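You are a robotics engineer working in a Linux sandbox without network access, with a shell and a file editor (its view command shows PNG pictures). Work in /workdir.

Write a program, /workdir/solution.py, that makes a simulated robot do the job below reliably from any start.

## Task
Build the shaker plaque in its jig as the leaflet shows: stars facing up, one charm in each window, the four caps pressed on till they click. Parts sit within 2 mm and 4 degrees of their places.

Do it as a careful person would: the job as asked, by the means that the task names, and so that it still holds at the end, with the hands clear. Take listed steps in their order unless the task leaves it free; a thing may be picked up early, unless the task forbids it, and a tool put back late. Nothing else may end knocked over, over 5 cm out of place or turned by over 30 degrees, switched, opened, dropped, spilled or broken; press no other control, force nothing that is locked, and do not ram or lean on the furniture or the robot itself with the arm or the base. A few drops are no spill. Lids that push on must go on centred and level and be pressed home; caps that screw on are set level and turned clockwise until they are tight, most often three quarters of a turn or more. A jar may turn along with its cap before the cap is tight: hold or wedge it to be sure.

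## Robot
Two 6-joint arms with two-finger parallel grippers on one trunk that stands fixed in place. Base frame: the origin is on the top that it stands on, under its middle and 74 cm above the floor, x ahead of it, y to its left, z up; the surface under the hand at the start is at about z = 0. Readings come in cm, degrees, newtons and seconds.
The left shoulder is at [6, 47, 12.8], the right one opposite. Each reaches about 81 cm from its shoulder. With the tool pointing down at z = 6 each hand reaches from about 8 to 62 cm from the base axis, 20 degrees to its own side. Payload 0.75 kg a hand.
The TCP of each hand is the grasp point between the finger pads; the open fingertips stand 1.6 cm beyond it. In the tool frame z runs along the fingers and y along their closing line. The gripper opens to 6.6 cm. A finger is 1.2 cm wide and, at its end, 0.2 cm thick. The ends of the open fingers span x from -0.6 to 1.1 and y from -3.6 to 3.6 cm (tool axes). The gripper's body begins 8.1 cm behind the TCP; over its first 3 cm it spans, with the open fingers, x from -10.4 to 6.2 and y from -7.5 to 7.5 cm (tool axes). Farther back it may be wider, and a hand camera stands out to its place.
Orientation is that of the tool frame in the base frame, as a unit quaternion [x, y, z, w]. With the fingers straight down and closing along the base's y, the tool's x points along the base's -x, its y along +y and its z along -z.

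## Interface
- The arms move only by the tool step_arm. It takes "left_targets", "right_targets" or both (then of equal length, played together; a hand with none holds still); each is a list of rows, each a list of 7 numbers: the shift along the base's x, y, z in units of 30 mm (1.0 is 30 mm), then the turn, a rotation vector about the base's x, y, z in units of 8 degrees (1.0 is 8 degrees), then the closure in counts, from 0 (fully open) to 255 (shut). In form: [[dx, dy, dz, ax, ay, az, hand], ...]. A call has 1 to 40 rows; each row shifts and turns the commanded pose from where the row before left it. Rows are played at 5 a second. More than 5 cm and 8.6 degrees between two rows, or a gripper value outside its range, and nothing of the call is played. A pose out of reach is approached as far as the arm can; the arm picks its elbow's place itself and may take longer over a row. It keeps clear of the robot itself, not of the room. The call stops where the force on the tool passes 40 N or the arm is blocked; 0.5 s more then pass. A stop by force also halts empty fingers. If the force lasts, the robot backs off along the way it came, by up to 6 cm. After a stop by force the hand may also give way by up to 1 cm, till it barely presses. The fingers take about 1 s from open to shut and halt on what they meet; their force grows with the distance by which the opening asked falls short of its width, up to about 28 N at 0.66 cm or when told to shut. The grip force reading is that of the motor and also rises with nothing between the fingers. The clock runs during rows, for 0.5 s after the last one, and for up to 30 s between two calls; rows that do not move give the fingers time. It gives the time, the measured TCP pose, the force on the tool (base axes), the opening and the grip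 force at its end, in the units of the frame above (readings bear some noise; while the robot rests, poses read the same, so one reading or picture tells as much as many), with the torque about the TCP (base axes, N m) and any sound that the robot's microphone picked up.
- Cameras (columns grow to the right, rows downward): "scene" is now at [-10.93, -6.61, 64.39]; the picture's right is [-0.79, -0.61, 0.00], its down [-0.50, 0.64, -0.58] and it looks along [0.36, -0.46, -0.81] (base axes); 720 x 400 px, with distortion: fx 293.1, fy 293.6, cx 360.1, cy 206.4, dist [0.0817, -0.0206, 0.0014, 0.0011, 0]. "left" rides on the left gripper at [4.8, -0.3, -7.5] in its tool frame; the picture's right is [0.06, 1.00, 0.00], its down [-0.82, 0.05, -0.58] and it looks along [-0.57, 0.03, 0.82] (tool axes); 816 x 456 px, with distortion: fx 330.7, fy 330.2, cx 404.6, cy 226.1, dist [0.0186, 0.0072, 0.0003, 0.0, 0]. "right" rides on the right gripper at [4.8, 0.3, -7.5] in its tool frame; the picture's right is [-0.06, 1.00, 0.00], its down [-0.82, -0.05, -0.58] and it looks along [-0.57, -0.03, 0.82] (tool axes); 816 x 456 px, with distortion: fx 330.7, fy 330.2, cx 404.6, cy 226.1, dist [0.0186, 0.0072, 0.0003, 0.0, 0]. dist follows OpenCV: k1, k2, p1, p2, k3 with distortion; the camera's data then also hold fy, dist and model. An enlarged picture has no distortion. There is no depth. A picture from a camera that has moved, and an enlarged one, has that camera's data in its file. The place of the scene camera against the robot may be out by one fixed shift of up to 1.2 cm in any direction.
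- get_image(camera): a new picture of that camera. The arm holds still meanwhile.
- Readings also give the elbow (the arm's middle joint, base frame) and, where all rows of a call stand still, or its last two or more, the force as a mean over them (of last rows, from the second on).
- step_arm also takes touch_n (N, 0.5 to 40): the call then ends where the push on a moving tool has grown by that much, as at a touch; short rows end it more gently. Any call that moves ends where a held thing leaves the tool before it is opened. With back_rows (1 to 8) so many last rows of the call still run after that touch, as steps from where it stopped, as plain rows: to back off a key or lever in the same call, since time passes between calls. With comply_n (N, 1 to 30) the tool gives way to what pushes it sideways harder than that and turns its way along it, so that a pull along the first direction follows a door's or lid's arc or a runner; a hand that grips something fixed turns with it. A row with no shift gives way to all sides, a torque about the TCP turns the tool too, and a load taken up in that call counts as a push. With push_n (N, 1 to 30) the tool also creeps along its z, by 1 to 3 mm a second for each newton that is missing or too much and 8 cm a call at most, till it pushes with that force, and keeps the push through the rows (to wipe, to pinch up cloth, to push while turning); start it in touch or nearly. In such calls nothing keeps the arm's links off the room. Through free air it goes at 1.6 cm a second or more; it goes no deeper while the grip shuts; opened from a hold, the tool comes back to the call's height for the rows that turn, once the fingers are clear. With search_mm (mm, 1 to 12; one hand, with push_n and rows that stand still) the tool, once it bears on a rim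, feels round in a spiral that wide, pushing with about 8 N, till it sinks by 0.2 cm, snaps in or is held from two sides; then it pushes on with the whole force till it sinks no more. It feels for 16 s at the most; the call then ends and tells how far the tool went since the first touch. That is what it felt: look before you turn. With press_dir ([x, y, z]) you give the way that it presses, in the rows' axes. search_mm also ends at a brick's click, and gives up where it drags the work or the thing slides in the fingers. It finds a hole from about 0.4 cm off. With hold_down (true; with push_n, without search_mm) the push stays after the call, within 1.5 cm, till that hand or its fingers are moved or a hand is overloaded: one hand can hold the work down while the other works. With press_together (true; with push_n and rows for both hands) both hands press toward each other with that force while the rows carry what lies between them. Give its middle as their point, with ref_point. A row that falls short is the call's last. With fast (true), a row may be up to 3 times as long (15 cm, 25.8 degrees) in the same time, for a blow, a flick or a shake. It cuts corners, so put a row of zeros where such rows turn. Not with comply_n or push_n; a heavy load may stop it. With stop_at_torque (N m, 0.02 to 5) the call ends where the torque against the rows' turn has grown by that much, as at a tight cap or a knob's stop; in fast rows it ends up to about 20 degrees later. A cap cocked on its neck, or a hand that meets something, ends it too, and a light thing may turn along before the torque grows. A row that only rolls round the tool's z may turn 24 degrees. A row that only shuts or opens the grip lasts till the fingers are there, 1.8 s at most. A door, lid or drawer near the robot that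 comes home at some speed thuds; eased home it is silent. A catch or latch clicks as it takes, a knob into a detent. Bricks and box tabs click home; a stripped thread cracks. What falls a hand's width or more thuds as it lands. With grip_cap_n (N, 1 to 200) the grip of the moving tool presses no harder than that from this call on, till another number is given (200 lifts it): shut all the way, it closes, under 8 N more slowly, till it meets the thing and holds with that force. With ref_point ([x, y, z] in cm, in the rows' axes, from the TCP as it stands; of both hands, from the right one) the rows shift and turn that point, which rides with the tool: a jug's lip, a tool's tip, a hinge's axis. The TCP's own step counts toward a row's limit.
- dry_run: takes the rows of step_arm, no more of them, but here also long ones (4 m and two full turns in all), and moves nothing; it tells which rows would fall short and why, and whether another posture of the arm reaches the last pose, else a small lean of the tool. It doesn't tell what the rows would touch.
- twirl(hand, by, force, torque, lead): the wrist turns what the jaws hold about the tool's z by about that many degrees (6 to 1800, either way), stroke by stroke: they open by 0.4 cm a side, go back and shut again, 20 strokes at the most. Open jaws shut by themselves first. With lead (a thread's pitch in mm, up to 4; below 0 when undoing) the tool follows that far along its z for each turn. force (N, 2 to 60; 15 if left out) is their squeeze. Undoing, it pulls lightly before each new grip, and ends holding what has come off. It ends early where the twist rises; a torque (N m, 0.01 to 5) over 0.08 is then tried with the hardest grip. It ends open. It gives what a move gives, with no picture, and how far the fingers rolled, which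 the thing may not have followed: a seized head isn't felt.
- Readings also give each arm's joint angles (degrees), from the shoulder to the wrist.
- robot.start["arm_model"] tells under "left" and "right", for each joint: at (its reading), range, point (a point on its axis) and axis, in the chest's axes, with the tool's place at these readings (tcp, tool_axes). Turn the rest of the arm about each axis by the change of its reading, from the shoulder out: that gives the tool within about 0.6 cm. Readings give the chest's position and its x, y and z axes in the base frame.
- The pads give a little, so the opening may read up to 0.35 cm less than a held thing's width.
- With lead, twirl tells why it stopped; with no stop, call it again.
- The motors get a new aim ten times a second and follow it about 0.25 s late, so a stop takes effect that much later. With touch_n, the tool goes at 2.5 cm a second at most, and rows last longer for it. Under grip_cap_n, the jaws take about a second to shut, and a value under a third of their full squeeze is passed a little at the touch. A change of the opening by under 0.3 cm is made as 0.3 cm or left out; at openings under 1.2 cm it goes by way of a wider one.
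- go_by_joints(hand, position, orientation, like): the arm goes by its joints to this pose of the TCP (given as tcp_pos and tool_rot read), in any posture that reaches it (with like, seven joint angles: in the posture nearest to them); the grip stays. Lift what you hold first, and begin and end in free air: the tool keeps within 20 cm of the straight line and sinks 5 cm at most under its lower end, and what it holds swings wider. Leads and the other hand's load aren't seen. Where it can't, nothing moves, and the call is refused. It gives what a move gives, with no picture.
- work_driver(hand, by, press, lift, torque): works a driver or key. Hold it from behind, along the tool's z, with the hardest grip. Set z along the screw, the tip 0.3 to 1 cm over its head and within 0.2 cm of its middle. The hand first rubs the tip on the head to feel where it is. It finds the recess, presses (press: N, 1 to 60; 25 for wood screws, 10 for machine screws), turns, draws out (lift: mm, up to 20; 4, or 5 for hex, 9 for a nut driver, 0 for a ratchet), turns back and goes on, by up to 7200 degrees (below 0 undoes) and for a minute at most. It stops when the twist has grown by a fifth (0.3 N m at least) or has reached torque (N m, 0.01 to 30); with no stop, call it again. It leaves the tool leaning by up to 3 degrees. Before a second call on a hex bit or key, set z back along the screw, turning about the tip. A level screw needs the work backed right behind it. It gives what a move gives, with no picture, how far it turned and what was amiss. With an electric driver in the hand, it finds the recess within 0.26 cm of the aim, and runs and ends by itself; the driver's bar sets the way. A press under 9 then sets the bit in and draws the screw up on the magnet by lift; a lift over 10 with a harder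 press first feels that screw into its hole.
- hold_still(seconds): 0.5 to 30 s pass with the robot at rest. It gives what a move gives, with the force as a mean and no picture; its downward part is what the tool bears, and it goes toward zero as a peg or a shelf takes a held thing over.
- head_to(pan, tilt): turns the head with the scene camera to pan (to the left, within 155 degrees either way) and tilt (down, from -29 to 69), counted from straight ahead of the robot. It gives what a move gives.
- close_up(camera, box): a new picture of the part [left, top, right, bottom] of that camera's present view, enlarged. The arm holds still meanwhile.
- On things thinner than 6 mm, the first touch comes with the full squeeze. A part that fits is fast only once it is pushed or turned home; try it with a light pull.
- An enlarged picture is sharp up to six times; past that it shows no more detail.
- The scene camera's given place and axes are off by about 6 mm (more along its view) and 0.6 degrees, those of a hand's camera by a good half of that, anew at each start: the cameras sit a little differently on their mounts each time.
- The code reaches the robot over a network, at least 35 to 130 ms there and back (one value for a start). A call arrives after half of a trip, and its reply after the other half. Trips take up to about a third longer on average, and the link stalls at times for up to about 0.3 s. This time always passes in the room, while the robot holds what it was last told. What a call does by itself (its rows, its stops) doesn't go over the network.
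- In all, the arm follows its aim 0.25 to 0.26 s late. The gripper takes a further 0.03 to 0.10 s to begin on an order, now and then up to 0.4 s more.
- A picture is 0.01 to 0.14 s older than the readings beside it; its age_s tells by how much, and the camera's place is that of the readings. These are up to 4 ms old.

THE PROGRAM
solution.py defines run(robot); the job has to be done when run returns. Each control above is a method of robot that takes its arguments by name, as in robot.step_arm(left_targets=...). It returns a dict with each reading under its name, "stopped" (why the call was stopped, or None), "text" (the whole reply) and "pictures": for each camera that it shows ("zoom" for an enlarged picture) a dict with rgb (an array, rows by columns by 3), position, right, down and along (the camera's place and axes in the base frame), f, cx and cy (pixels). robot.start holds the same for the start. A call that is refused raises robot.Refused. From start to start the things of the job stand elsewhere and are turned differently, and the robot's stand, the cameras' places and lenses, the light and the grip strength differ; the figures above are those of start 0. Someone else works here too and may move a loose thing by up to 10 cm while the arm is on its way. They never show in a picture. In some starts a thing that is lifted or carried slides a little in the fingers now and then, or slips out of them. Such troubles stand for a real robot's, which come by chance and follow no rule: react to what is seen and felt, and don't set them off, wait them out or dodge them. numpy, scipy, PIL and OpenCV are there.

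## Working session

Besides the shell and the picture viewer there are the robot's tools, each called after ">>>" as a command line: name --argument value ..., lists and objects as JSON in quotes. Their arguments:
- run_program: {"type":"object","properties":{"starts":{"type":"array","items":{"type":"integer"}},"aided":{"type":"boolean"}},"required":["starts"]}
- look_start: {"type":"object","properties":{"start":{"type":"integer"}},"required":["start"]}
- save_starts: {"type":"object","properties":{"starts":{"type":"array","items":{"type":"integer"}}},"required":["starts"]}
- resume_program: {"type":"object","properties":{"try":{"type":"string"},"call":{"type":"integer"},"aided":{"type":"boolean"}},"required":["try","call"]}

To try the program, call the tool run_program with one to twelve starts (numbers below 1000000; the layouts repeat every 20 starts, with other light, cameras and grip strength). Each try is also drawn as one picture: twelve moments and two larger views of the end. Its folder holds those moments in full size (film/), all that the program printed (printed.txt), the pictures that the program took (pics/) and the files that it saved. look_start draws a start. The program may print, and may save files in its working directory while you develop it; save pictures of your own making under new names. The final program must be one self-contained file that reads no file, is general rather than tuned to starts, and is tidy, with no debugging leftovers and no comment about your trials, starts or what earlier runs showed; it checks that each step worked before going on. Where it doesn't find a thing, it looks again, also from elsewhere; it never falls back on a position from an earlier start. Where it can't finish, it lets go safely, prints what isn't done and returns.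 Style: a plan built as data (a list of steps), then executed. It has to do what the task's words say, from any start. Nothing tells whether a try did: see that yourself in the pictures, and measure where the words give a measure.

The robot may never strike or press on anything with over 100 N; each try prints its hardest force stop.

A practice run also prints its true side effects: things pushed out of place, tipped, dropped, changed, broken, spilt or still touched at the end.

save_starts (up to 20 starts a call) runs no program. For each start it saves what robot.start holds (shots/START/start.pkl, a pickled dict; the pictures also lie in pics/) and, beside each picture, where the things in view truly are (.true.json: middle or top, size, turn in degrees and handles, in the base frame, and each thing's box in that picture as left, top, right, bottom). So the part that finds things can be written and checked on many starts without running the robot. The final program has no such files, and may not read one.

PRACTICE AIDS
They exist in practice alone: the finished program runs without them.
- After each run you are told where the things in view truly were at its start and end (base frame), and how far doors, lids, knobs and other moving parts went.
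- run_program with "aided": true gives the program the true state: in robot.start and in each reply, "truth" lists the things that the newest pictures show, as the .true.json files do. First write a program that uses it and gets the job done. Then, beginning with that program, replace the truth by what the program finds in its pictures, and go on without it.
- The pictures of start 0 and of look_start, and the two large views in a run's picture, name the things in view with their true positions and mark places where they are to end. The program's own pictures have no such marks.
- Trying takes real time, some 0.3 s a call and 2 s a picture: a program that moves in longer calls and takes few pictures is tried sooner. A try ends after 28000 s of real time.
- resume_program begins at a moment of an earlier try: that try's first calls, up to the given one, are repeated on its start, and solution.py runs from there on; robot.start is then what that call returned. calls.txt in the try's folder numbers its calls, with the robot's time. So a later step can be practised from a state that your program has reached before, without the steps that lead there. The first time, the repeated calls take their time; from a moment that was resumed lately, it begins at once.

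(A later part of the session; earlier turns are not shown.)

>>> run_program --starts '[230,231,232,233,234,235,236,237,238,239]'

```text
start 230: the program ran to its end; ended at 782 s after 488 calls; force stops 0; side effects: none; picture: runs/043_start230/film.png
truly, at the start (base frame, cm): starry backing board middle [38.9, -23.2, 1.6], turned -90.0 degrees; thick spacer frame middle [20.9, -43.7, 1.9], turned -90.0 degrees; clear pane middle [30.6, -43.1, 1.6], turned -85.0 degrees; teal front frame middle [37.9, -43.6, 1.6], turned -91.0 degrees; yellow star charm middle [15.7, -30.6, 0.5], turned 87.0 degrees; red heart charm middle [30.4, -8.4, 0.5], turned -114.0 degrees; pink disc charm middle [33.7, -3.0, 0.5], turned 3.0 degrees; brass press cap middle [16.7, 6.8, 0.7], turned -8.0 degrees; brass press cap middle [24.0, -4.9, 0.7], turned 110.0 degrees; brass press cap middle [17.3, -23.4, 0.7], turned -54.0 degrees; brass press cap middle [19.8, -12.8, 0.7], turned 13.0 degrees; keeper bar middle [38.9, 49.8, 0.5], turned -90.0 degrees; orange dotty washi roll middle [29.9, 44.3, 0.8], turned 127.0 degrees; teal dotty washi roll middle [29.9, 52.3, 0.8], turned -122.0 degrees; green dotty washi roll middle [21.9, 44.3, 0.8], turned -159.0 degrees; washi stand leaflet middle [58.3, 29.8, 13.3], turned -90.0 degrees
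truly, at the end (base frame, cm): starry backing board middle [27.9, -23.3, 2.2], turned -90.0 degrees; thick spacer frame middle [27.9, -23.3, 2.8], turned -90.0 degrees; clear pane middle [27.9, -23.2, 3.5], turned -90.0 degrees; teal front frame middle [27.9, -23.3, 3.8], turned -90.0 degrees; yellow star charm middle [27.8, -19.2, 2.8], turned 54.0 degrees; red heart charm middle [27.9, -23.2, 2.8], turned -90.0 degrees; pink disc charm middle [27.9, -27.3, 2.8], turned 3.0 degrees; brass press cap middle [29.5, -30.2, 4.7], turned -3.0 degrees; brass press cap middle [26.3, -30.2, 4.7], turned 109.0 degrees; brass press cap middle [26.2, -16.4, 4.7], turned -53.0 degrees; brass press cap middle [29.4, -16.4, 4.7], turned 11.0 degrees; keeper bar middle [38.9, 49.8, 0.5], turned -90.0 degrees; orange dotty washi roll middle [29.9, 44.3, 0.8], turned 127.0 degrees; teal dotty washi roll middle [29.9, 52.3, 0.8], turned -122.0 degrees; green dotty washi roll middle [21.9, 44.3, 0.8], turned -159.0 degrees; washi stand leaflet middle [58.3, 29.8, 13.3], turned -90.0 degrees
The plaque is built.

start 231: the program ran to its end; ended at 790 s after 476 calls; force stops 0; side effects: none; picture: runs/043_start231/film.png
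truly, at the start (base frame, cm): starry backing board middle [38.7, -23.6, 1.6], turned -98.0 degrees; thick spacer frame middle [20.9, -43.7, 1.9], turned -90.0 degrees; clear pane middle [29.5, -43.3, 1.6], turned -85.0 degrees; teal front frame middle [39.6, -44.6, 1.6], turned -89.0 degrees; yellow star charm middle [28.6, 1.2, 0.5], turned 176.0 degrees; red heart charm middle [18.2, -5.7, 0.5], turned -74.0 degrees; pink disc charm middle [7.3, -31.4, 0.5], turned 94.0 degrees; brass press cap middle [45.3, -21.9, 0.7], turned -153.0 degrees; brass press cap middle [14.1, -4.4, 0.7], turned -72.0 degrees; brass press cap middle [43.5, -9.3, 0.7], turned 120.0 degrees; brass press cap middle [20.1, -16.8, 0.7], turned -57.0 degrees; keeper bar middle [38.9, 49.8, 0.5], turned -90.0 degrees; washi stand leaflet middle [58.3, 29.8, 13.3], turned -90.0 degrees; iron stand base middle [28.9, 29.8, 5.1], turned -90.0 degrees; wooden spindle middle [39.9, 20.8, 3.7], turned 90.0 degrees; brass tube middle [19.9, 22.3, 3.2], turned -90.0 degrees
truly, at the end (base frame, cm): starry backing board middle [27.9, -23.3, 2.2], turned -90.0 degrees; thick spacer frame middle [27.9, -23.3, 2.8], turned -90.0 degrees; clear pane middle [27.8, -23.3, 3.5], turned -90.0 degrees; teal front frame middle [27.8, -23.3, 3.8], turned -90.0 degrees; yellow star charm middle [27.9, -19.4, 2.8], turned -162.0 degrees; red heart charm middle [27.8, -23.3, 2.8], turned -90.0 degrees; pink disc charm middle [27.8, -27.4, 2.8], turned 94.0 degrees; brass press cap middle [26.2, -16.4, 4.7], turned -152.0 degrees; brass press cap middle [29.5, -30.2, 4.7], turned -69.0 degrees; brass press cap middle [26.3, -30.2, 4.7], turned 121.0 degrees; brass press cap middle [29.4, -16.4, 4.7],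 turned -58.0 degrees; keeper bar middle [38.9, 49.8, 0.5], turned -90.0 degrees; orange dotty washi roll middle [29.9, 44.3, 0.8], turned 127.0 degrees; teal dotty washi roll middle [29.9, 52.3, 0.8], turned -122.0 degrees; green dotty washi roll middle [21.9, 44.3, 0.8], turned -159.0 degrees; washi stand leaflet middle [58.3, 29.8, 13.3], turned -90.0 degrees
Setback: the heart charm is not where it should be
The plaque is built.

start 232: the program ran to its end; ended at 805 s after 483 calls; force stops 0; side effects: none; picture: runs/043_start232/film.png
truly, at the start (base frame, cm): starry backing board middle [43.9, -23.2, 1.6], turned -90.0 degrees; thick spacer frame middle [25.9, -43.8, 1.9], turned -90.0 degrees; clear pane middle [35.0, -43.2, 1.6], turned -83.0 degrees; teal front frame middle [43.2, -43.5, 1.6], turned -85.0 degrees; yellow star charm middle [19.1, 3.5, 0.5], turned -112.0 degrees; red heart charm middle [34.1, -9.4, 0.5], turned -86.0 degrees; pink disc charm middle [25.3, -25.9, 0.5], turned 93.0 degrees; brass press cap middle [39.9, -7.2, 0.7], turned 122.0 degrees; brass press cap middle [46.5, -2.8, 0.7], turned 31.0 degrees; brass press cap middle [20.2, -7.1, 0.7], turned 30.0 degrees; brass press cap middle [41.1, -11.7, 0.7], turned 1.0 degrees; orange dotty washi roll middle [34.9, 44.3, 0.8], turned 127.0 degrees; keeper bar middle [43.9, 49.7, 0.5], turned -90.0 degrees; teal dotty washi roll middle [34.9, 52.2, 0.8], turned -122.0 degrees; green dotty washi roll middle [26.9, 44.3, 0.8], turned -159.0 degrees; iron stand base middle [33.9, 29.7, 5.1], turned -90.0 degrees
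truly, at the end (base frame, cm): starry backing board middle [32.9, -23.2, 2.2], turned -90.0 degrees; thick spacer frame middle [32.9, -23.3, 2.8], turned -90.0 degrees; clear pane middle [32.9, -23.4, 3.5], turned -90.0 degrees; teal front frame middle [32.9, -23.2, 3.8], turned -90.0 degrees; yellow star charm middle [33.0, -19.3, 2.8], turned -91.0 degrees; red heart charm middle [32.8, -23.3, 2.8], turned -91.0 degrees; pink disc charm middle [32.8, -27.4, 2.8], turned 93.0 degrees; brass press cap middle [34.4, -16.4, 4.7], turned 122.0 degrees; brass press cap middle [34.4, -30.2, 4.7], turned 31.0 degrees; brass press cap middle [31.2, -30.2, 4.7], turned 30.0 degrees; brass press cap middle [31.2, -16.4, 4.7], turned 1.0 degrees; orange dotty washi roll middle [34.9, 44.3, 0.8], turned 127.0 degrees; keeper bar middle [43.9, 49.7, 0.5], turned -90.0 degrees; teal dotty washi roll middle [34.9, 52.2, 0.8], turned -122.0 degrees; green dotty washi roll middle [26.9, 44.3, 0.8], turned -159.0 degrees; iron stand base middle [33.9, 29.7, 5.1], turned -90.0 degrees
The plaque is built.

start 233: the program ran to its end; ended at 818 s after 501 calls; force stops 0; side effects: none; picture: runs/043_start233/film.png
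truly, at the start (base frame, cm): starry backing board middle [38.6, -22.7, 1.6], turned -90.0 degrees; thick spacer frame middle [20.9, -43.7, 1.9], turned -90.0 degrees; clear pane middle [29.4, -44.4, 1.6], turned -87.0 degrees; teal front frame middle [38.9, -44.2, 1.6], turned -90.0 degrees; yellow star charm middle [24.3, 1.5, 0.5], turned -22.0 degrees; red heart charm middle [19.1, -3.0, 0.5], turned -106.0 degrees; pink disc charm middle [16.6, -15.8, 0.5], turned -89.0 degrees; brass press cap middle [37.1, -33.3, 0.7], turned 19.0 degrees; brass press cap middle [19.8, -25.5, 0.7], turned 140.0 degrees; brass press cap middle [18.1, 1.7, 0.7], turned 7.0 degrees; brass press cap middle [33.5, -4.4, 0.7], turned -43.0 degrees; keeper bar middle [38.9, 49.8, 0.5], turned -90.0 degrees; orange dotty washi roll middle [29.9, 44.3, 0.8], turned 127.0 degrees; washi stand leaflet middle [58.3, 29.8, 13.3], turned -90.0 degrees; iron stand base middle [28.9, 29.8, 5.1], turned -90.0 degrees; wooden spindle middle [39.9, 20.8, 3.7], turned 90.0 degrees
truly, at the end (base frame, cm): starry backing board middle [27.8, -23.4, 2.2], turned -90.0 degrees; thick spacer frame middle [27.8, -23.4, 2.8], turned -90.0 degrees; clear pane middle [27.8, -23.2, 3.5], turned -90.0 degrees; teal front frame middle [27.8, -23.2, 3.8], turned -90.0 degrees; yellow star charm middle [27.9, -19.3, 2.8], turned -19.0 degrees; red heart charm middle [27.8, -23.3, 2.8], turned -90.0 degrees; pink disc charm middle [27.9, -27.5, 2.8], turned -89.0 degrees; brass press cap middle [26.2, -16.4, 4.7], turned 19.0 degrees; brass press cap middle [29.4, -16.4, 4.7], turned 140.0 degrees; brass press cap middle [29.5, -30.2, 4.7], turned 7.0 degrees; brass press cap middle [26.3, -30.2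, 4.7], turned -43.0 degrees; keeper bar middle [38.9, 49.8, 0.5], turned -90.0 degrees; orange dotty washi roll middle [29.9, 44.3, 0.8], turned 127.0 degrees; green dotty washi roll middle [21.9, 44.3, 0.8], turned -159.0 degrees; washi stand leaflet middle [58.3, 29.8, 13.3], turned -90.0 degrees; iron stand base middle [28.9, 29.8, 5.1], turned -90.0 degrees
The plaque is built.

start 234: the program ran to its end; ended at 761 s after 491 calls; force stops 0; side effects: none; picture: runs/043_start234/film.png
truly, at the start (base frame, cm): starry backing board middle [38.9, -23.2, 1.6], turned -90.0 degrees; thick spacer frame middle [20.9, -43.7, 1.9], turned -90.0 degrees; clear pane middle [30.3, -44.0, 1.6], turned -95.0 degrees; teal front frame middle [38.9, -43.7, 1.6], turned -90.0 degrees; yellow star charm middle [33.9, -10.3, 0.5], turned 132.0 degrees; red heart charm middle [23.8, -4.7, 0.5], turned -108.0 degrees; pink disc charm middle [19.6, -16.8, 0.5], turned -37.0 degrees; brass press cap middle [10.5, -27.0, 0.7], turned 127.0 degrees; brass press cap middle [12.3, 0.5, 0.7], turned -33.0 degrees; brass press cap middle [3.9, -12.3, 0.7], turned -140.0 degrees; brass press cap middle [11.2, -22.0, 0.7], turned -40.0 degrees; keeper bar middle [38.9, 49.8, 0.5], turned -90.0 degrees; orange dotty washi roll middle [29.9, 44.3, 0.8], turned 127.0 degrees; teal dotty washi roll middle [29.9, 52.3, 0.8], turned -122.0 degrees; green dotty washi roll middle [21.9, 44.3, 0.8], turned -159.0 degrees; washi stand leaflet middle [58.3, 29.8, 13.3], turned -90.0 degrees
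truly, at the end (base frame, cm): starry backing board middle [27.9, -23.2, 2.2], turned -90.0 degrees; thick spacer frame middle [27.8, -23.3, 2.8], turned -90.0 degrees; clear pane middle [27.9, -23.2, 3.5], turned -90.0 degrees; teal front frame middle [27.9, -23.3, 3.8], turned -90.0 degrees; yellow star charm middle [27.8, -19.4, 2.8], turned 127.0 degrees; red heart charm middle [27.9, -23.3, 2.8], turned -90.0 degrees; pink disc charm middle [27.7, -27.3, 2.8], turned -38.0 degrees; brass press cap middle [26.2, -16.4, 4.7], turned 126.0 degrees; brass press cap middle [26.3, -30.2, 4.7], turned -34.0 degrees; brass press cap middle [29.5, -30.2, 4.7], turned -140.0 degrees; brass press cap middle [29.4, -16.4, 4.7], turned -40.0 degrees; keeper bar middle [38.9, 49.8, 0.5], turned -90.0 degrees; orange dotty washi roll middle [29.9, 44.3, 0.8], turned 127.0 degrees; teal dotty washi roll middle [29.9, 52.3, 0.8], turned -122.0 degrees; green dotty washi roll middle [21.9, 44.3, 0.8], turned -159.0 degrees; washi stand leaflet middle [58.3, 29.8, 13.3], turned -90.0 degrees
Setback: the fingers did not take hold of the clear pane
The plaque is built.

start 235: the program ran to its end; ended at 769 s after 494 calls; force stops 0; side effects: none; picture: runs/043_start235/film.png
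truly, at the start (base frame, cm): starry backing board middle [38.9, -23.2, 1.6], turned -90.0 degrees; thick spacer frame middle [20.9, -43.7, 1.9], turned -90.0 degrees; clear pane middle [30.0, -43.1, 1.6], turned -83.0 degrees; teal front frame middle [38.5, -44.2, 1.6], turned -92.0 degrees; yellow star charm middle [36.4, -1.9, 0.5], turned -44.0 degrees; red heart charm middle [14.9, -14.0, 0.5], turned -111.0 degrees; pink disc charm middle [30.6, -8.8, 0.5], turned 6.0 degrees; brass press cap middle [39.9, -10.0, 0.7], turned 43.0 degrees; brass press cap middle [16.9, -18.7, 0.7], turned 5.0 degrees; brass press cap middle [26.9, -2.5, 0.7], turned -133.0 degrees; brass press cap middle [44.0, -28.2, 0.7], turned 37.0 degrees; keeper bar middle [38.9, 49.8, 0.5], turned -90.0 degrees; orange dotty washi roll middle [29.9, 44.3, 0.8], turned 127.0 degrees; teal dotty washi roll middle [29.9, 52.3, 0.8], turned -122.0 degrees; green dotty washi roll middle [21.9, 44.3, 0.8], turned -159.0 degrees; washi stand leaflet middle [58.3, 29.8, 13.3], turned -90.0 degrees
truly, at the end (base frame, cm): starry backing board middle [27.9, -23.2, 2.2], turned -90.0 degrees; thick spacer frame middle [27.9, -23.2, 2.8], turned -90.0 degrees; clear pane middle [27.8, -23.2, 3.5], turned -90.0 degrees; teal front frame middle [27.8, -23.2, 3.8], turned -90.0 degrees; yellow star charm middle [28.0, -19.1, 2.8], turned -18.0 degrees; red heart charm middle [27.9, -23.2, 2.8], turned -90.0 degrees; pink disc charm middle [27.9, -27.3, 2.8], turned 6.0 degrees; brass press cap middle [26.3, -30.2, 4.7], turned 42.0 degrees; brass press cap middle [29.4, -16.4, 4.7], turned 6.0 degrees; brass press cap middle [29.5, -30.2, 4.7], turned -134.0 degrees; brass press cap middle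 [26.2, -16.4, 4.7], turned 37.0 degrees; keeper bar middle [38.9, 49.8, 0.5], turned -90.0 degrees; orange dotty washi roll middle [29.9, 44.3, 0.8], turned 127.0 degrees; teal dotty washi roll middle [29.9, 52.3, 0.8], turned -122.0 degrees; green dotty washi roll middle [21.9, 44.3, 0.8], turned -159.0 degrees; washi stand leaflet middle [58.3, 29.8, 13.3], turned -90.0 degrees
Setback: the arm stopped: stopped in row 7 (right hand): the held thing left the tool; the commanded pose is now the measured one
The plaque is built.

start 236: the program ran to its end; ended at 798 s after 489 calls; force stops 0; side effects: none; picture: runs/043_start236/film.png
truly, at the start (base frame, cm): starry backing board middle [38.9, -23.2, 1.6], turned -90.0 degrees; thick spacer frame middle [20.9, -43.8, 1.9], turned -90.0 degrees; clear pane middle [29.6, -44.1, 1.6], turned -93.0 degrees; teal front frame middle [38.9, -43.8, 1.6], turned -90.0 degrees; yellow star charm middle [6.6, -17.7, 0.5], turned 141.0 degrees; red heart charm middle [20.5, -13.1, 0.5], turned -84.0 degrees; pink disc charm middle [34.8, -0.6, 0.5], turned -67.0 degrees; brass press cap middle [35.6, -12.0, 0.7], turned -136.0 degrees; brass press cap middle [32.8, -32.1, 0.7], turned 71.0 degrees; brass press cap middle [6.7, -12.6, 0.7], turned 145.0 degrees; brass press cap middle [17.4, -18.5, 0.7], turned 66.0 degrees; keeper bar middle [38.9, 49.7, 0.5], turned -90.0 degrees; orange dotty washi roll middle [29.9, 44.3, 0.8], turned 127.0 degrees; washi stand leaflet middle [58.3, 29.8, 13.3], turned -90.0 degrees; iron stand base middle [28.9, 29.7, 5.1], turned -90.0 degrees; plaque back middle [27.9, -23.2, 2.8], turned -90.0 degrees
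truly, at the end (base frame, cm): starry backing board middle [27.9, -23.2, 2.2], turned -90.0 degrees; thick spacer frame middle [27.9, -23.2, 2.8], turned -90.0 degrees; clear pane middle [27.9, -23.3, 3.5], turned -90.0 degrees; teal front frame middle [27.9, -23.2, 3.8], turned -90.0 degrees; yellow star charm middle [27.8, -19.3, 2.8], turned 126.0 degrees; red heart charm middle [27.9, -23.2, 2.8], turned -90.0 degrees; pink disc charm middle [27.8, -27.3, 2.8], turned -67.0 degrees; brass press cap middle [26.2, -16.4, 4.7], turned -137.0 degrees; brass press cap middle [26.2, -30.2, 4.7], turned 73.0 degrees; brass press cap middle [29.4, -30.2, 4.7], turned 143.0 degrees; brass press cap middle [29.4, -16.4, 4.7], turned 66.0 degrees; keeper bar middle [38.9, 49.7, 0.5], turned -90.0 degrees; orange dotty washi roll middle [29.9, 44.3, 0.8], turned 127.0 degrees; teal dotty washi roll middle [29.9, 52.2, 0.8], turned -122.0 degrees; washi stand leaflet middle [58.3, 29.8, 13.3], turned -90.0 degrees; green dotty washi roll middle [21.9, 44.3, 0.8], turned -159.0 degrees
The plaque is built.

start 237: the program ran to its end; ended at 822 s after 483 calls; force stops 0; side effects: none; picture: runs/043_start237/film.png
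truly, at the start (base frame, cm): starry backing board middle [43.9, -23.2, 1.6], turned -90.0 degrees; thick spacer frame middle [25.9, -43.7, 1.9], turned -90.0 degrees; clear pane middle [34.9, -43.9, 1.6], turned -86.0 degrees; teal front frame middle [44.6, -43.3, 1.6], turned -87.0 degrees; yellow star charm middle [21.5, -25.6, 0.5], turned -143.0 degrees; red heart charm middle [19.2, -12.2, 0.5], turned -84.0 degrees; pink disc charm middle [40.3, -2.0, 0.5], turned 117.0 degrees; brass press cap middle [30.2, -7.3, 0.7], turned -172.0 degrees; brass press cap middle [54.9, 1.8, 0.7], turned -34.0 degrees; brass press cap middle [38.1, -24.0, 0.7], turned 49.0 degrees; brass press cap middle [20.7, -17.9, 0.7], turned -173.0 degrees; red dotty washi roll middle [26.9, 7.3, 0.8], turned 90.0 degrees; yellow dotty washi roll middle [34.9, 7.3, 0.8], turned 164.0 degrees; pink dotty washi roll middle [26.9, 15.3, 0.8], turned -11.0 degrees; blue dotty washi roll middle [34.9, 15.3, 0.8], turned -85.0 degrees; thumb nut middle [43.9, 10.8, 0.7], turned 90.0 degrees
truly, at the end (base frame, cm): starry backing board middle [32.9, -23.3, 2.2], turned -90.0 degrees; thick spacer frame middle [32.9, -23.3, 2.8], turned -90.0 degrees; clear pane middle [32.9, -23.2, 3.5], turned -90.0 degrees; teal front frame middle [32.9, -23.3, 3.8], turned -90.0 degrees; yellow star charm middle [33.0, -19.4, 2.8], turned -162.0 degrees; red heart charm middle [32.8, -23.3, 2.8], turned -90.0 degrees; pink disc charm middle [33.0, -27.3, 2.8], turned 117.0 degrees; brass press cap middle [34.4, -16.4, 4.7], turned -172.0 degrees; brass press cap middle [34.5, -30.2, 4.7], turned -35.0 degrees; brass press cap middle [31.3, -30.2, 4.7], turned 49.0 degrees; brass press cap middle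 [31.2, -16.4, 4.7], turned -173.0 degrees; plaque back middle [32.8, -23.3, 2.8], turned -90.0 degrees; washi stand leaflet middle [63.3, 29.8, 13.3], turned -90.0 degrees; shaker plaque leaflet middle [63.3, -30.5, 13.3], turned -91.0 degrees; keeper bar middle [43.9, 49.8, 0.5], turned -90.0 degrees
The plaque is built.

start 238: the program ran to its end; ended at 796 s after 480 calls; force stops 0; side effects: none; picture: runs/043_start238/film.png
truly, at the start (base frame, cm): starry backing board middle [38.6, -23.4, 1.6], turned -84.0 degrees; thick spacer frame middle [20.9, -43.7, 1.9], turned -90.0 degrees; clear pane middle [30.2, -43.3, 1.6], turned -93.0 degrees; teal front frame middle [39.5, -43.8, 1.6], turned -94.0 degrees; yellow star charm middle [8.3, -18.6, 0.5], turned -58.0 degrees; red heart charm middle [25.4, -6.4, 0.5], turned -61.0 degrees; pink disc charm middle [35.4, 6.6, 0.5], turned 95.0 degrees; brass press cap middle [32.9, -9.1, 0.7], turned -105.0 degrees; brass press cap middle [11.5, -28.2, 0.7], turned 141.0 degrees; brass press cap middle [12.1, -11.9, 0.7], turned 32.0 degrees; brass press cap middle [44.4, -24.5, 0.7], turned -48.0 degrees; keeper bar middle [38.9, 49.8, 0.5], turned -90.0 degrees; orange dotty washi roll middle [29.9, 44.3, 0.8], turned 127.0 degrees; teal dotty washi roll middle [29.9, 52.3, 0.8], turned -122.0 degrees; green dotty washi roll middle [21.9, 44.3, 0.8], turned -159.0 degrees; washi stand leaflet middle [58.3, 29.8, 13.3], turned -90.0 degrees
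truly, at the end (base frame, cm): starry backing board middle [27.9, -23.3, 2.2], turned -90.0 degrees; thick spacer frame middle [27.9, -23.3, 2.8], turned -90.0 degrees; clear pane middle [27.9, -23.3, 3.5], turned -90.0 degrees; teal front frame middle [27.8, -23.2, 3.8], turned -90.0 degrees; yellow star charm middle [28.1, -19.4, 2.8], turned -89.0 degrees; red heart charm middle [27.9, -23.3, 2.8], turned -90.0 degrees; pink disc charm middle [27.9, -27.4, 2.8], turned 95.0 degrees; brass press cap middle [26.3, -30.2, 4.7], turned -108.0 degrees; brass press cap middle [29.4, -16.4, 4.7], turned 141.0 degrees; brass press cap middle [29.5, -30.2, 4.7], turned 32.0 degrees; brass press cap middle [26.2, -16.4, 4.7], turned -49.0 degrees; keeper bar middle [38.9, 49.8, 0.5], turned -90.0 degrees; orange dotty washi roll middle [29.9, 44.3, 0.8], turned 127.0 degrees; teal dotty washi roll middle [29.9, 52.3, 0.8], turned -122.0 degrees; green dotty washi roll middle [21.9, 44.3, 0.8], turned -159.0 degrees; washi stand leaflet middle [58.3, 29.8, 13.3], turned -90.0 degrees
The plaque is built.

start 239: the program ran to its end; ended at 711 s after 460 calls; force stops 0; side effects: none; picture: runs/043_start239/film.png
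truly, at the start (base frame, cm): starry backing board middle [38.9, -23.2, 1.6], turned -90.0 degrees; thick spacer frame middle [20.9, -43.7, 1.9], turned -90.0 degrees; clear pane middle [29.9, -43.7, 1.6], turned -90.0 degrees; teal front frame middle [39.0, -44.5, 1.6], turned -90.0 degrees; yellow star charm middle [10.5, 1.1, 0.5], turned -145.0 degrees; red heart charm middle [15.5, -3.9, 0.5], turned -63.0 degrees; pink disc charm middle [25.1, -2.4, 0.5], turned 70.0 degrees; brass press cap middle [20.9, -7.2, 0.7], turned -151.0 degrees; brass press cap middle [17.4, -16.7, 0.7], turned 179.0 degrees; brass press cap middle [15.7, -9.8, 0.7], turned 146.0 degrees; brass press cap middle [43.9, -33.3, 0.7], turned 11.0 degrees; keeper bar middle [38.9, 49.8, 0.5], turned -90.0 degrees; orange dotty washi roll middle [29.9, 44.3, 0.8], turned 127.0 degrees; teal dotty washi roll middle [29.9, 52.3, 0.8], turned -122.0 degrees; green dotty washi roll middle [21.9, 44.3, 0.8], turned -159.0 degrees; washi stand leaflet middle [58.3, 29.8, 13.3], turned -90.0 degrees
truly, at the end (base frame, cm): starry backing board middle [27.9, -23.2, 2.2], turned -90.0 degrees; thick spacer frame middle [27.8, -23.2, 2.8], turned -90.0 degrees; clear pane middle [27.8, -23.4, 3.5], turned -90.0 degrees; teal front frame middle [27.9, -23.2, 3.8], turned -90.0 degrees; yellow star charm middle [28.1, -19.4, 2.8], turned -161.0 degrees; red heart charm middle [28.1, -23.2, 2.8], turned -90.0 degrees; pink disc charm middle [28.1, -27.3, 2.8], turned 71.0 degrees; brass press cap middle [26.3, -30.2, 4.7], turned -150.0 degrees; brass press cap middle [29.4, -16.4, 4.7], turned 178.0 degrees; brass press cap middle [29.5, -30.2, 4.7], turned 145.0 degrees; brass press cap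 middle [26.2, -16.4, 4.7], turned 12.0 degrees; keeper bar middle [38.9, 49.8, 0.5], turned -90.0 degrees; orange dotty washi roll middle [29.9, 44.3, 0.8], turned 127.0 degrees; teal dotty washi roll middle [29.9, 52.3, 0.8], turned -122.0 degrees; green dotty washi roll middle [21.9, 44.3, 0.8], turned -159.0 degrees; washi stand leaflet middle [58.3, 29.8, 13.3], turned -90.0 degrees
The plaque is built.
```

```bash
cd /workdir && ls runs/043_start239 && ls runs/043_start239/film && ls runs/043_start239/pics | tail -8 && cat runs/043_start239/printed.txt && ls work | head -100 && wc -l src/*
```

```text
calls.txt
film
film.png
pics
printed.txt
solution.py
00_0s.png
01_23s.png
02_61s.png
03_87s.png
04_117s.png
05_167s.png
06_215s.png
07_301s.png
08_378s.png
09_469s.png
10_645s.png
11_711s.png
488_right.json
488_right.png
489_zoom.json
489_zoom.png
495_right.json
495_right.png
496_zoom.json
496_zoom.png
The plaque is built.
a.png
a.txt
aid.py
an1.py
b.png
b.txt
c2.py
c3.py
c4.py
calib.py
col.py
dev.py
draw.py
e1.py
e2.py
e24.py
e25.py
e26.py
e27.py
e28.py
e29.py
e3.py
entered.txt
exp.py
f1.py
f2.py
final_026.py
final_038.py
final_043.py
fing.py
fing2.py
inject.py
inject.txt
kin.txt
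lib.py
m1.py
meas.pkl
n.sh
o0.txt
o1.txt
probe.py
probe1.py
q1.py
q10.py
q10a.txt
q10b.txt
q11.py
q12.py
q13.py
q14.py
q15.py
q16.py
q17.py
q18.py
q19.py
q2.py
q20.py
q21.py
q22.py
q23.py
q24.py
q25.py
q26.py
q27.py
q28.py
q29.py
q3.py
q30.py
q31.py
q4.py
q5.py
q6.py
q6b.py
q7.py
q8.py
q8.txt
q9.py
q9.txt
r1.py
r10.py
r11.py
r12.py
r13.py
r14.py
r2.py
r3.py
r4.py
r5.py
r6.py
r7.py
r8.py
r9.py
relocate.py
resume.py
resume.txt
rp.py
s.txt
s1.py
s2.py
sc0.png
  309 src/1_geometry.py
  362 src/2_vision.py
  347 src/3_arm.py
  886 src/4_job.py
 1904 total
```

View /workdir/runs/043_start239/film.png

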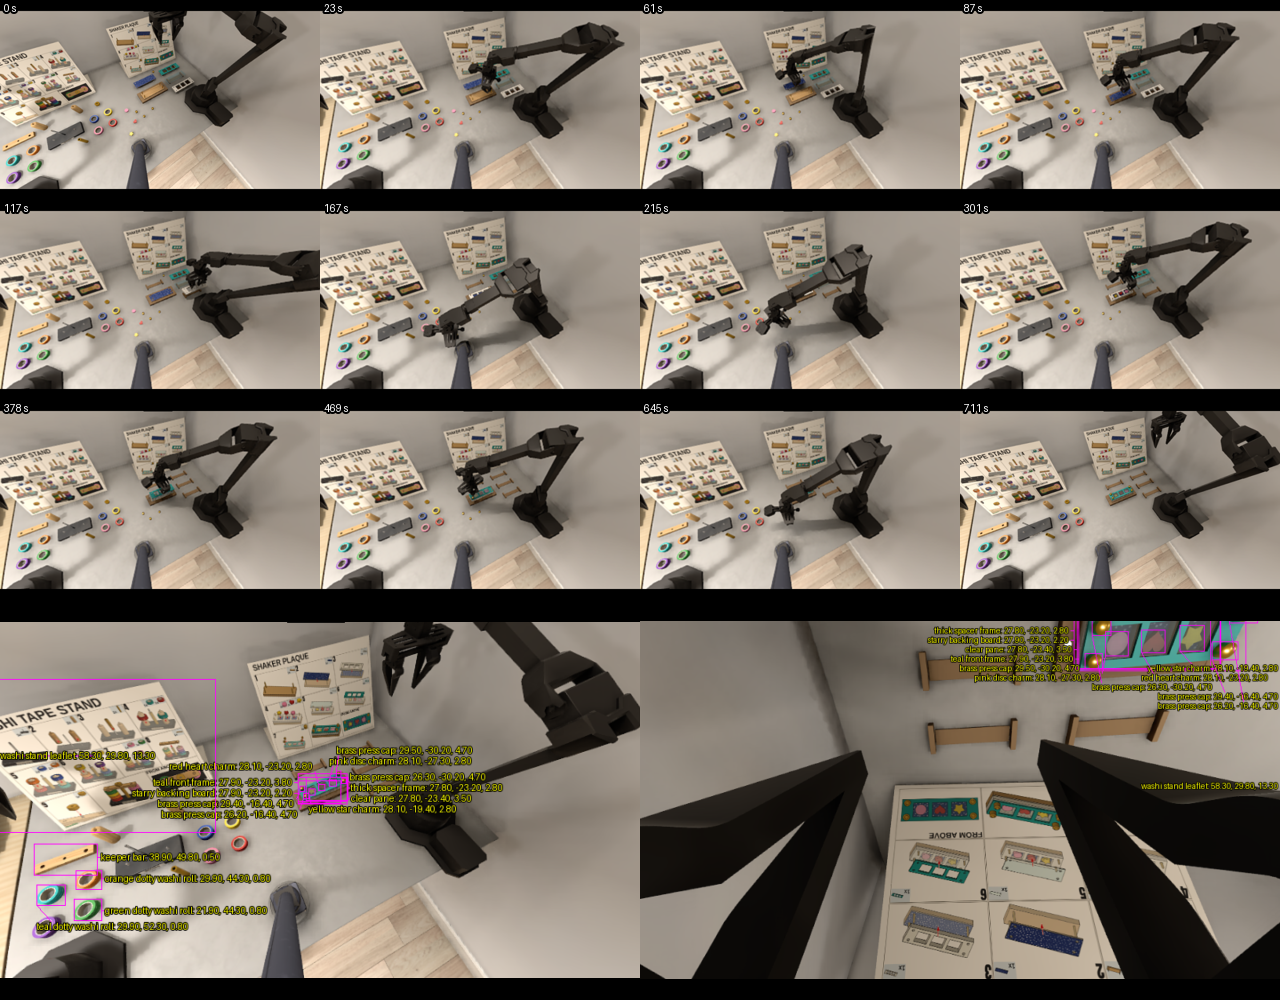

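```bash
cd /workdir && cat src/1_geometry.py
```

```text
"""Builds the shaker plaque in its jig with the right arm.

The head camera finds the parts. The hand camera calibrates the arm against the jig, measures each
part before it is gripped and again in the fingers, and checks it once it is placed.
Lengths are in cm, angles in degrees, forces in N. Poses are 4 x 4 matrices.
"""
import re
from dataclasses import dataclass
from itertools import product

import cv2
import numpy as np
from scipy.optimize import least_squares
from scipy.spatial.transform import Rotation


class Setback(Exception):
    """A step did not work out."""


# ---------------------------------------------------------------- poses

def pose(rotation=np.eye(3), position=(0, 0, 0)):
    T = np.eye(4)
    T[:3, :3], T[:3, 3] = rotation, position
    return T


def shift(x=0.0, y=0.0, z=0.0):
    return pose(position=(x, y, z))


def turn(vector):
    return pose(cv2.Rodrigues(np.radians(np.asarray(vector, float)))[0])


def twist(six):
    """The pose made of a shift and a rotation vector."""
    return shift(*six[:3]) @ turn(six[3:6])


def flat(x, y, z, yaw):
    return twist((x, y, z, 0, 0, yaw))


def inverse(T):
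    return pose(T[:3, :3].T, -T[:3, :3].T @ T[:3, 3])


def apply(T, points):
    return np.asarray(points, float) @ T[:3, :3].T + T[:3, 3]


def gap(A, B=np.eye(4)):
    """The shift and the rotation vector that lead from B to A, in the axes that both are given in."""
    rotation = Rotation.from_matrix(A[:3, :3] @ B[:3, :3].T)
    return np.r_[A[:3, 3] - B[:3, 3], rotation.as_rotvec(degrees=True)]


def displaced(T, six):
    """The pose that lies this gap away from T."""
    return pose(turn(six[3:])[:3, :3] @ T[:3, :3], T[:3, 3] + six[:3])


def unit(vectors):
    return vectors / (np.linalg.norm(vectors, axis=-1, keepdims=True) + 1e-12)


def squared_up(matrix):
    u, _, vt = np.linalg.svd(np.asarray(matrix, float))
    return u @ vt


def wrap(angle, period=360.0):
    return (angle + period / 2) % period - period / 2


def yaw_of(T):
    return np.degrees(np.arctan2(T[1, 0], T[0, 0]))


def tilt_of(T):
    return np.degrees(np.arccos(np.clip(T[2, 2], -1, 1)))


def level(T):
    return flat(*T[:3, 3], yaw_of(T))


def distance(A, B):
    """How far two poses are apart, seen from above."""
    return np.linalg.norm(A[:2, 3] - B[:2, 3])


def heading(yaw):
    return np.array([np.cos(np.radians(yaw)), np.sin(np.radians(yaw)), 0.0])


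FLIP = turn((0, 180, 0))


def pointing_down(position, yaw, lean=0.0):
    """A hand pose whose camera looks along yaw; lean swings the fingertips that way too."""
    return flat(*position, yaw) @ turn((0, -lean, 0)) @ FLIP


# ---------------------------------------------------------------- shapes
# An edge sample is a row of a point, the edge's direction, a direction into the thing,
# and the change of log colour that is expected on the way in (zeros where any will do).

ANY = (0, 0, 0)
LIGHTER = (1, 1, 1)
YELLOWER = (0.5, 0.5, -1)
UP = np.array([0.0, 0.0, 1.0])


def chain_edges(corners, step, change, inward=None, closed=True):
    """Samples along a polyline; the thing lies to its left unless inward gives the direction."""
    corners = np.vstack([corners, corners[:1]]) if closed else np.asarray(corners, float)
    sides = np.diff(corners, axis=0)
    run = np.r_[0, np.cumsum(np.linalg.norm(sides, axis=1))]
    count = max(int(run[-1] / step), 4)
    at = (np.arange(count) + 0.5) * run[-1] / count
    side = np.searchsorted(run, at) - 1
    along = unit(sides[side])
    points = corners[side] + along * (at - run[side])[:, None]
    into = np.cross(UP, along) if inward is None else np.broadcast_to(inward, points.shape)
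    return np.c_[points, along, into, np.tile(change, (count, 1))]


def raised(outline, z):
    return np.c_[outline, np.full(len(outline), z)]


def rectangle(length, width, x=0.0):
    return np.array([(-1, -1), (1, -1), (1, 1), (-1, 1)]) * (length / 2, width / 2) + (x, 0)


def circle(radius, centre=(0, 0), count=32):
    angles = np.arange(count) * 2 * np.pi / count
    return radius * np.c_[np.cos(angles), np.sin(angles)] + centre


def star_outline(outer=1.25, inner=0.75):
    return np.array([(inner if i % 2 else outer) * heading(90 + 36 * i)[:2] for i in range(10)])


def heart_outline(width=2.3):
    t = -np.linspace(0, 2 * np.pi, 64, endpoint=False)
    y = 13 * np.cos(t) - 5 * np.cos(2 * t) - 2 * np.cos(3 * t) - np.cos(4 * t)
    return np.c_[16 * np.sin(t) ** 3, y - (y.max() + y.min()) / 2] * width / 32


def turned_edges(profile, centre, eye, step, change):
    """The silhouette of an upright convex body of revolution with these (radius, z) rings."""
    points = np.vstack([raised(circle(radius, centre), z) for radius, z in profile])
    middle = points.mean(0)
    along = unit(middle - eye)
    across = unit(np.cross(along, (0.01, 0.02, 1)))
    rays = points - eye
    seen = np.c_[rays @ across, rays @ np.cross(along, across)] / (rays @ along)[:, None]
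    hull = points[cv2.convexHull(seen.astype(np.float32) * 1000, returnPoints=False)[:, 0]]
    edges = chain_edges(hull, step, change)
    edges[:, 6:9] = unit(middle - edges[:, :3])
    return edges


def unhidden(edges, eye, low, high, into_box=np.eye(4)):
    """The samples that a box between the corners low and high does not hide from the eye."""
    points = apply(into_box, edges[:, :3])
    rays = apply(into_box, eye) - points + 1e-9
    a, b = (np.array(low) - points) / rays, (np.array(high) - points) / rays
    enter, leave = np.minimum(a, b).max(1), np.maximum(a, b).min(1)
    return edges[(leave <= np.maximum(enter, 0)) | (enter >= 1)]


@dataclass(eq=False)
class Part:
    """A flat part. Its origin is the middle of its underside."""
    name: str
    outline: np.ndarray
    height: float
    symmetry: float             # the least turn that leaves it looking the same; 0 if round
    hue: float                  # direction of its (red - green, blue - green) log colour
    change: tuple               # log colour step from the table onto it
    openings: tuple = ()
    profile: tuple = ()         # (radius, z) rings, for a body of revolution
    plain_walls: bool = False   # its walls lack the colour of its top

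    @property
    def radius(self):
        return np.linalg.norm(self.outline, axis=1).max()

    @property
    def is_layer(self):
        return self.radius > 5

    def middle(self, place):
        return apply(place, (0, 0, self.height / 2))

    def righted(self, place):
        """The level pose that has the same middle."""
        return flat(*self.middle(place) - self.height / 2 * UP, yaw_of(place))

    def corners(self):
        return np.vstack([raised(self.outline, 0), raised(self.outline, self.height)])

    def depth_at(self, point):
        """How far a point, seen from above, lies within the solid."""
        depths = [cv2.pointPolygonTest(np.float32(outline), tuple(point[:2]), True)
                  for outline in (self.outline, *self.openings)]
        return min([depths[0]] + [-depth for depth in depths[1:]])

    def edges(self, eye):
        if self.profile:
            (radius, z), change = (self.profile[0], ANY) if eye[2] < 0 else (self.profile[1], self.change)
            rim = chain_edges(raised(circle(radius), z), 0.04, ANY)
            facing = rim[:, 6:9] @ unit(eye * (1, 1, 0)) < -0.6
            bore = chain_edges(raised(circle(BORE_RADIUS), 0), 0.04, ANY)
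            return np.vstack([turned_edges(self.profile, (0, 0), eye, 0.04, change), rim[facing]]
                             + ([bore] if eye[2] < -0.3 * np.linalg.norm(eye[:2]) else []))
        if eye[2] < 0:
            mirrored = self.edges(eye * (1, 1, -1) + self.height * UP)
            mirrored[:, 2], mirrored[:, 8] = self.height - mirrored[:, 2], -mirrored[:, 8]
            return mirrored
        step = 0.15 if self.is_layer else 0.05
        top = chain_edges(raised(self.outline, self.height), step, self.change)
        inner = [chain_edges(raised(o[::-1], self.height), 0.08, ANY) for o in self.openings]
        if self.plain_walls:
            return np.vstack([top] + inner)
        facing = ((eye - top[:, :3]) * top[:, 6:9]).sum(1) < 0
        foot = top[facing]
        foot[:, 2], foot[:, 6:9] = 0, UP
        top[facing, 9:] = ANY
        return np.vstack([top if self.height > 0.35 else top[~facing], foot] + inner)


POSTS = np.array([(-6.9, -1.6), (-6.9, 1.6), (6.9, -1.6), (6.9, 1.6)])
POST_RADIUS, POST_TIP_RADIUS, POST_TAPER, POST_TOP = 0.24, 0.14, 0.2, 4.7
JIG_RIM, JIG_TOP, BACK_RIM, BACK_TOP = 1.5, 1.6, 1.9, 2.0
REST_TOP = 1.4
BORE_RADIUS = 0.27
WINDOW = 3.2

PLATE = rectangle(16, 5)
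JIG_OUTLINE = rectangle(20, 8)
HOLES = tuple(circle(0.3, post) for post in POSTS)
WINDOWS = tuple(rectangle(WINDOW, WINDOW, x) for x in (-4, 0, 4))

JIG = Part("jig", JIG_OUTLINE, JIG_TOP, 180, -58, YELLOWER)
BOARD = Part("starry board", PLATE, 0.3, 180, 112, (-0.6, -0.4, 1),
             tuple(circle(0.375, post) for post in POSTS), plain_walls=True)
SPACER = Part("spacer frame", PLATE, 1.0, 180, 0, ANY, HOLES + WINDOWS)
PANE = Part("clear pane", PLATE, 0.3, 180, 160, (-1, 0.5, 0.5), HOLES)
FRONT = Part("teal front frame", PLATE, 0.4, 180, 180, (-1, 0.5, 0.5), HOLES + WINDOWS)
STAR = Part("star charm", star_outline(), 0.9, 72, -84, YELLOWER)
HEART = Part("heart charm", heart_outline(), 0.9, 360, -3, (1, -0.5, -0.5))
DISC = Part("disc charm", circle(1.15, count=48), 0.9, 0, 26, (0.7, -1, 0.3))
CAP = Part("cap", circle(0.72), 1.3, 0, -74, (0.65, 0.65, -0.85), profile=((0.72, 0), (0.72, 1.04), (0.42, 1.3)))

LAYERS = (BOARD, SPACER, PANE, FRONT)


def seat_height(layer):
    """The height of a layer's underside in the finished plaque."""
    return BACK_TOP + sum(below.height for below in LAYERS[:LAYERS.index(layer)])


def far_rim(outline, z, eye, change):
    """The stretches of a bevelled rim that stand out against what lies behind them."""
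    edges = chain_edges(raised(outline, z), 0.15, change)
    return edges[((eye - edges[:, :3]) * edges[:, 6:9]).sum(1) > -0.5]


def jig_edges(eye, stack_top):
    screws = [chain_edges(raised(circle(0.4, (x, 0)), JIG_TOP + 0.02), 0.08, (-0.5, -0.5, 1)) for x in (-9, 9)]
    edges = np.vstack([far_rim(JIG_OUTLINE, JIG_RIM, eye, YELLOWER)] + screws)
    return unhidden(edges, eye, (-8.15, -2.65, 0), (8.15, 2.65, stack_top))


def post_edges(eye, stack_top, posts=POSTS):
    edges = [far_rim(PLATE, BACK_RIM, eye, LIGHTER)] if stack_top == BACK_TOP else []
    for post in posts:
        shaft = turned_edges(((POST_RADIUS, stack_top), (POST_RADIUS, POST_TOP - POST_TAPER)), post, eye, 0.06, ANY)
        edges += [shaft[shaft[:, 2] < POST_TOP - POST_TAPER - 0.05],
                  chain_edges(raised(circle(POST_TIP_RADIUS, post), POST_TOP), 0.04, ANY)]
    return np.vstack(edges)


# The hand's frame has the tool's axes and its origin midway between the ends of the fingers.
FINGER_HULLS = (
    np.array([(0.5, 0, 0), (-0.5, 0, 0), (0.5, 0.2, 0), (-0.5, 0.2, 0),
              (1.45, 2.5, -5), (1.45, 0.55, -5), (-2.5, 0.55, -5), (-2.5, 2.5, -5)]),
    np.array([(x + 0.85, y, z - 6.0) for x, z in circle(1.35, count=12) for y in (0.6, 3.3)]),
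    np.array([(-2.46, 0.55, -5), (-3.33, 0.8, -7.2), (-3.33, 6, -7.2), (1, 3.6, -7), (1, 0.8, -7)]),
)


def finger_edges(opening):
    near, far = np.array([0.49, 0, 0]), np.array([-0.49, 0, 0])
    outer = near + (0, 0.195, 0)
    lines = ((near, far, (0, 1, 0)), (far, far + (-1.577, 0.459, -4), (0, 1, 0)),
             (outer, outer + (0.382, 0.916, -2), (-1, -1, 0)))
    edges = np.vstack([chain_edges([a, b], 0.06, (-1, -1, -1), inward, closed=False)[1:-1]
                       for a, b, inward in lines])
    edges[:, 1] += opening / 2
    return np.vstack([edges, edges * np.r_[np.tile((1, -1, 1), 3), 1, 1, 1]])
```

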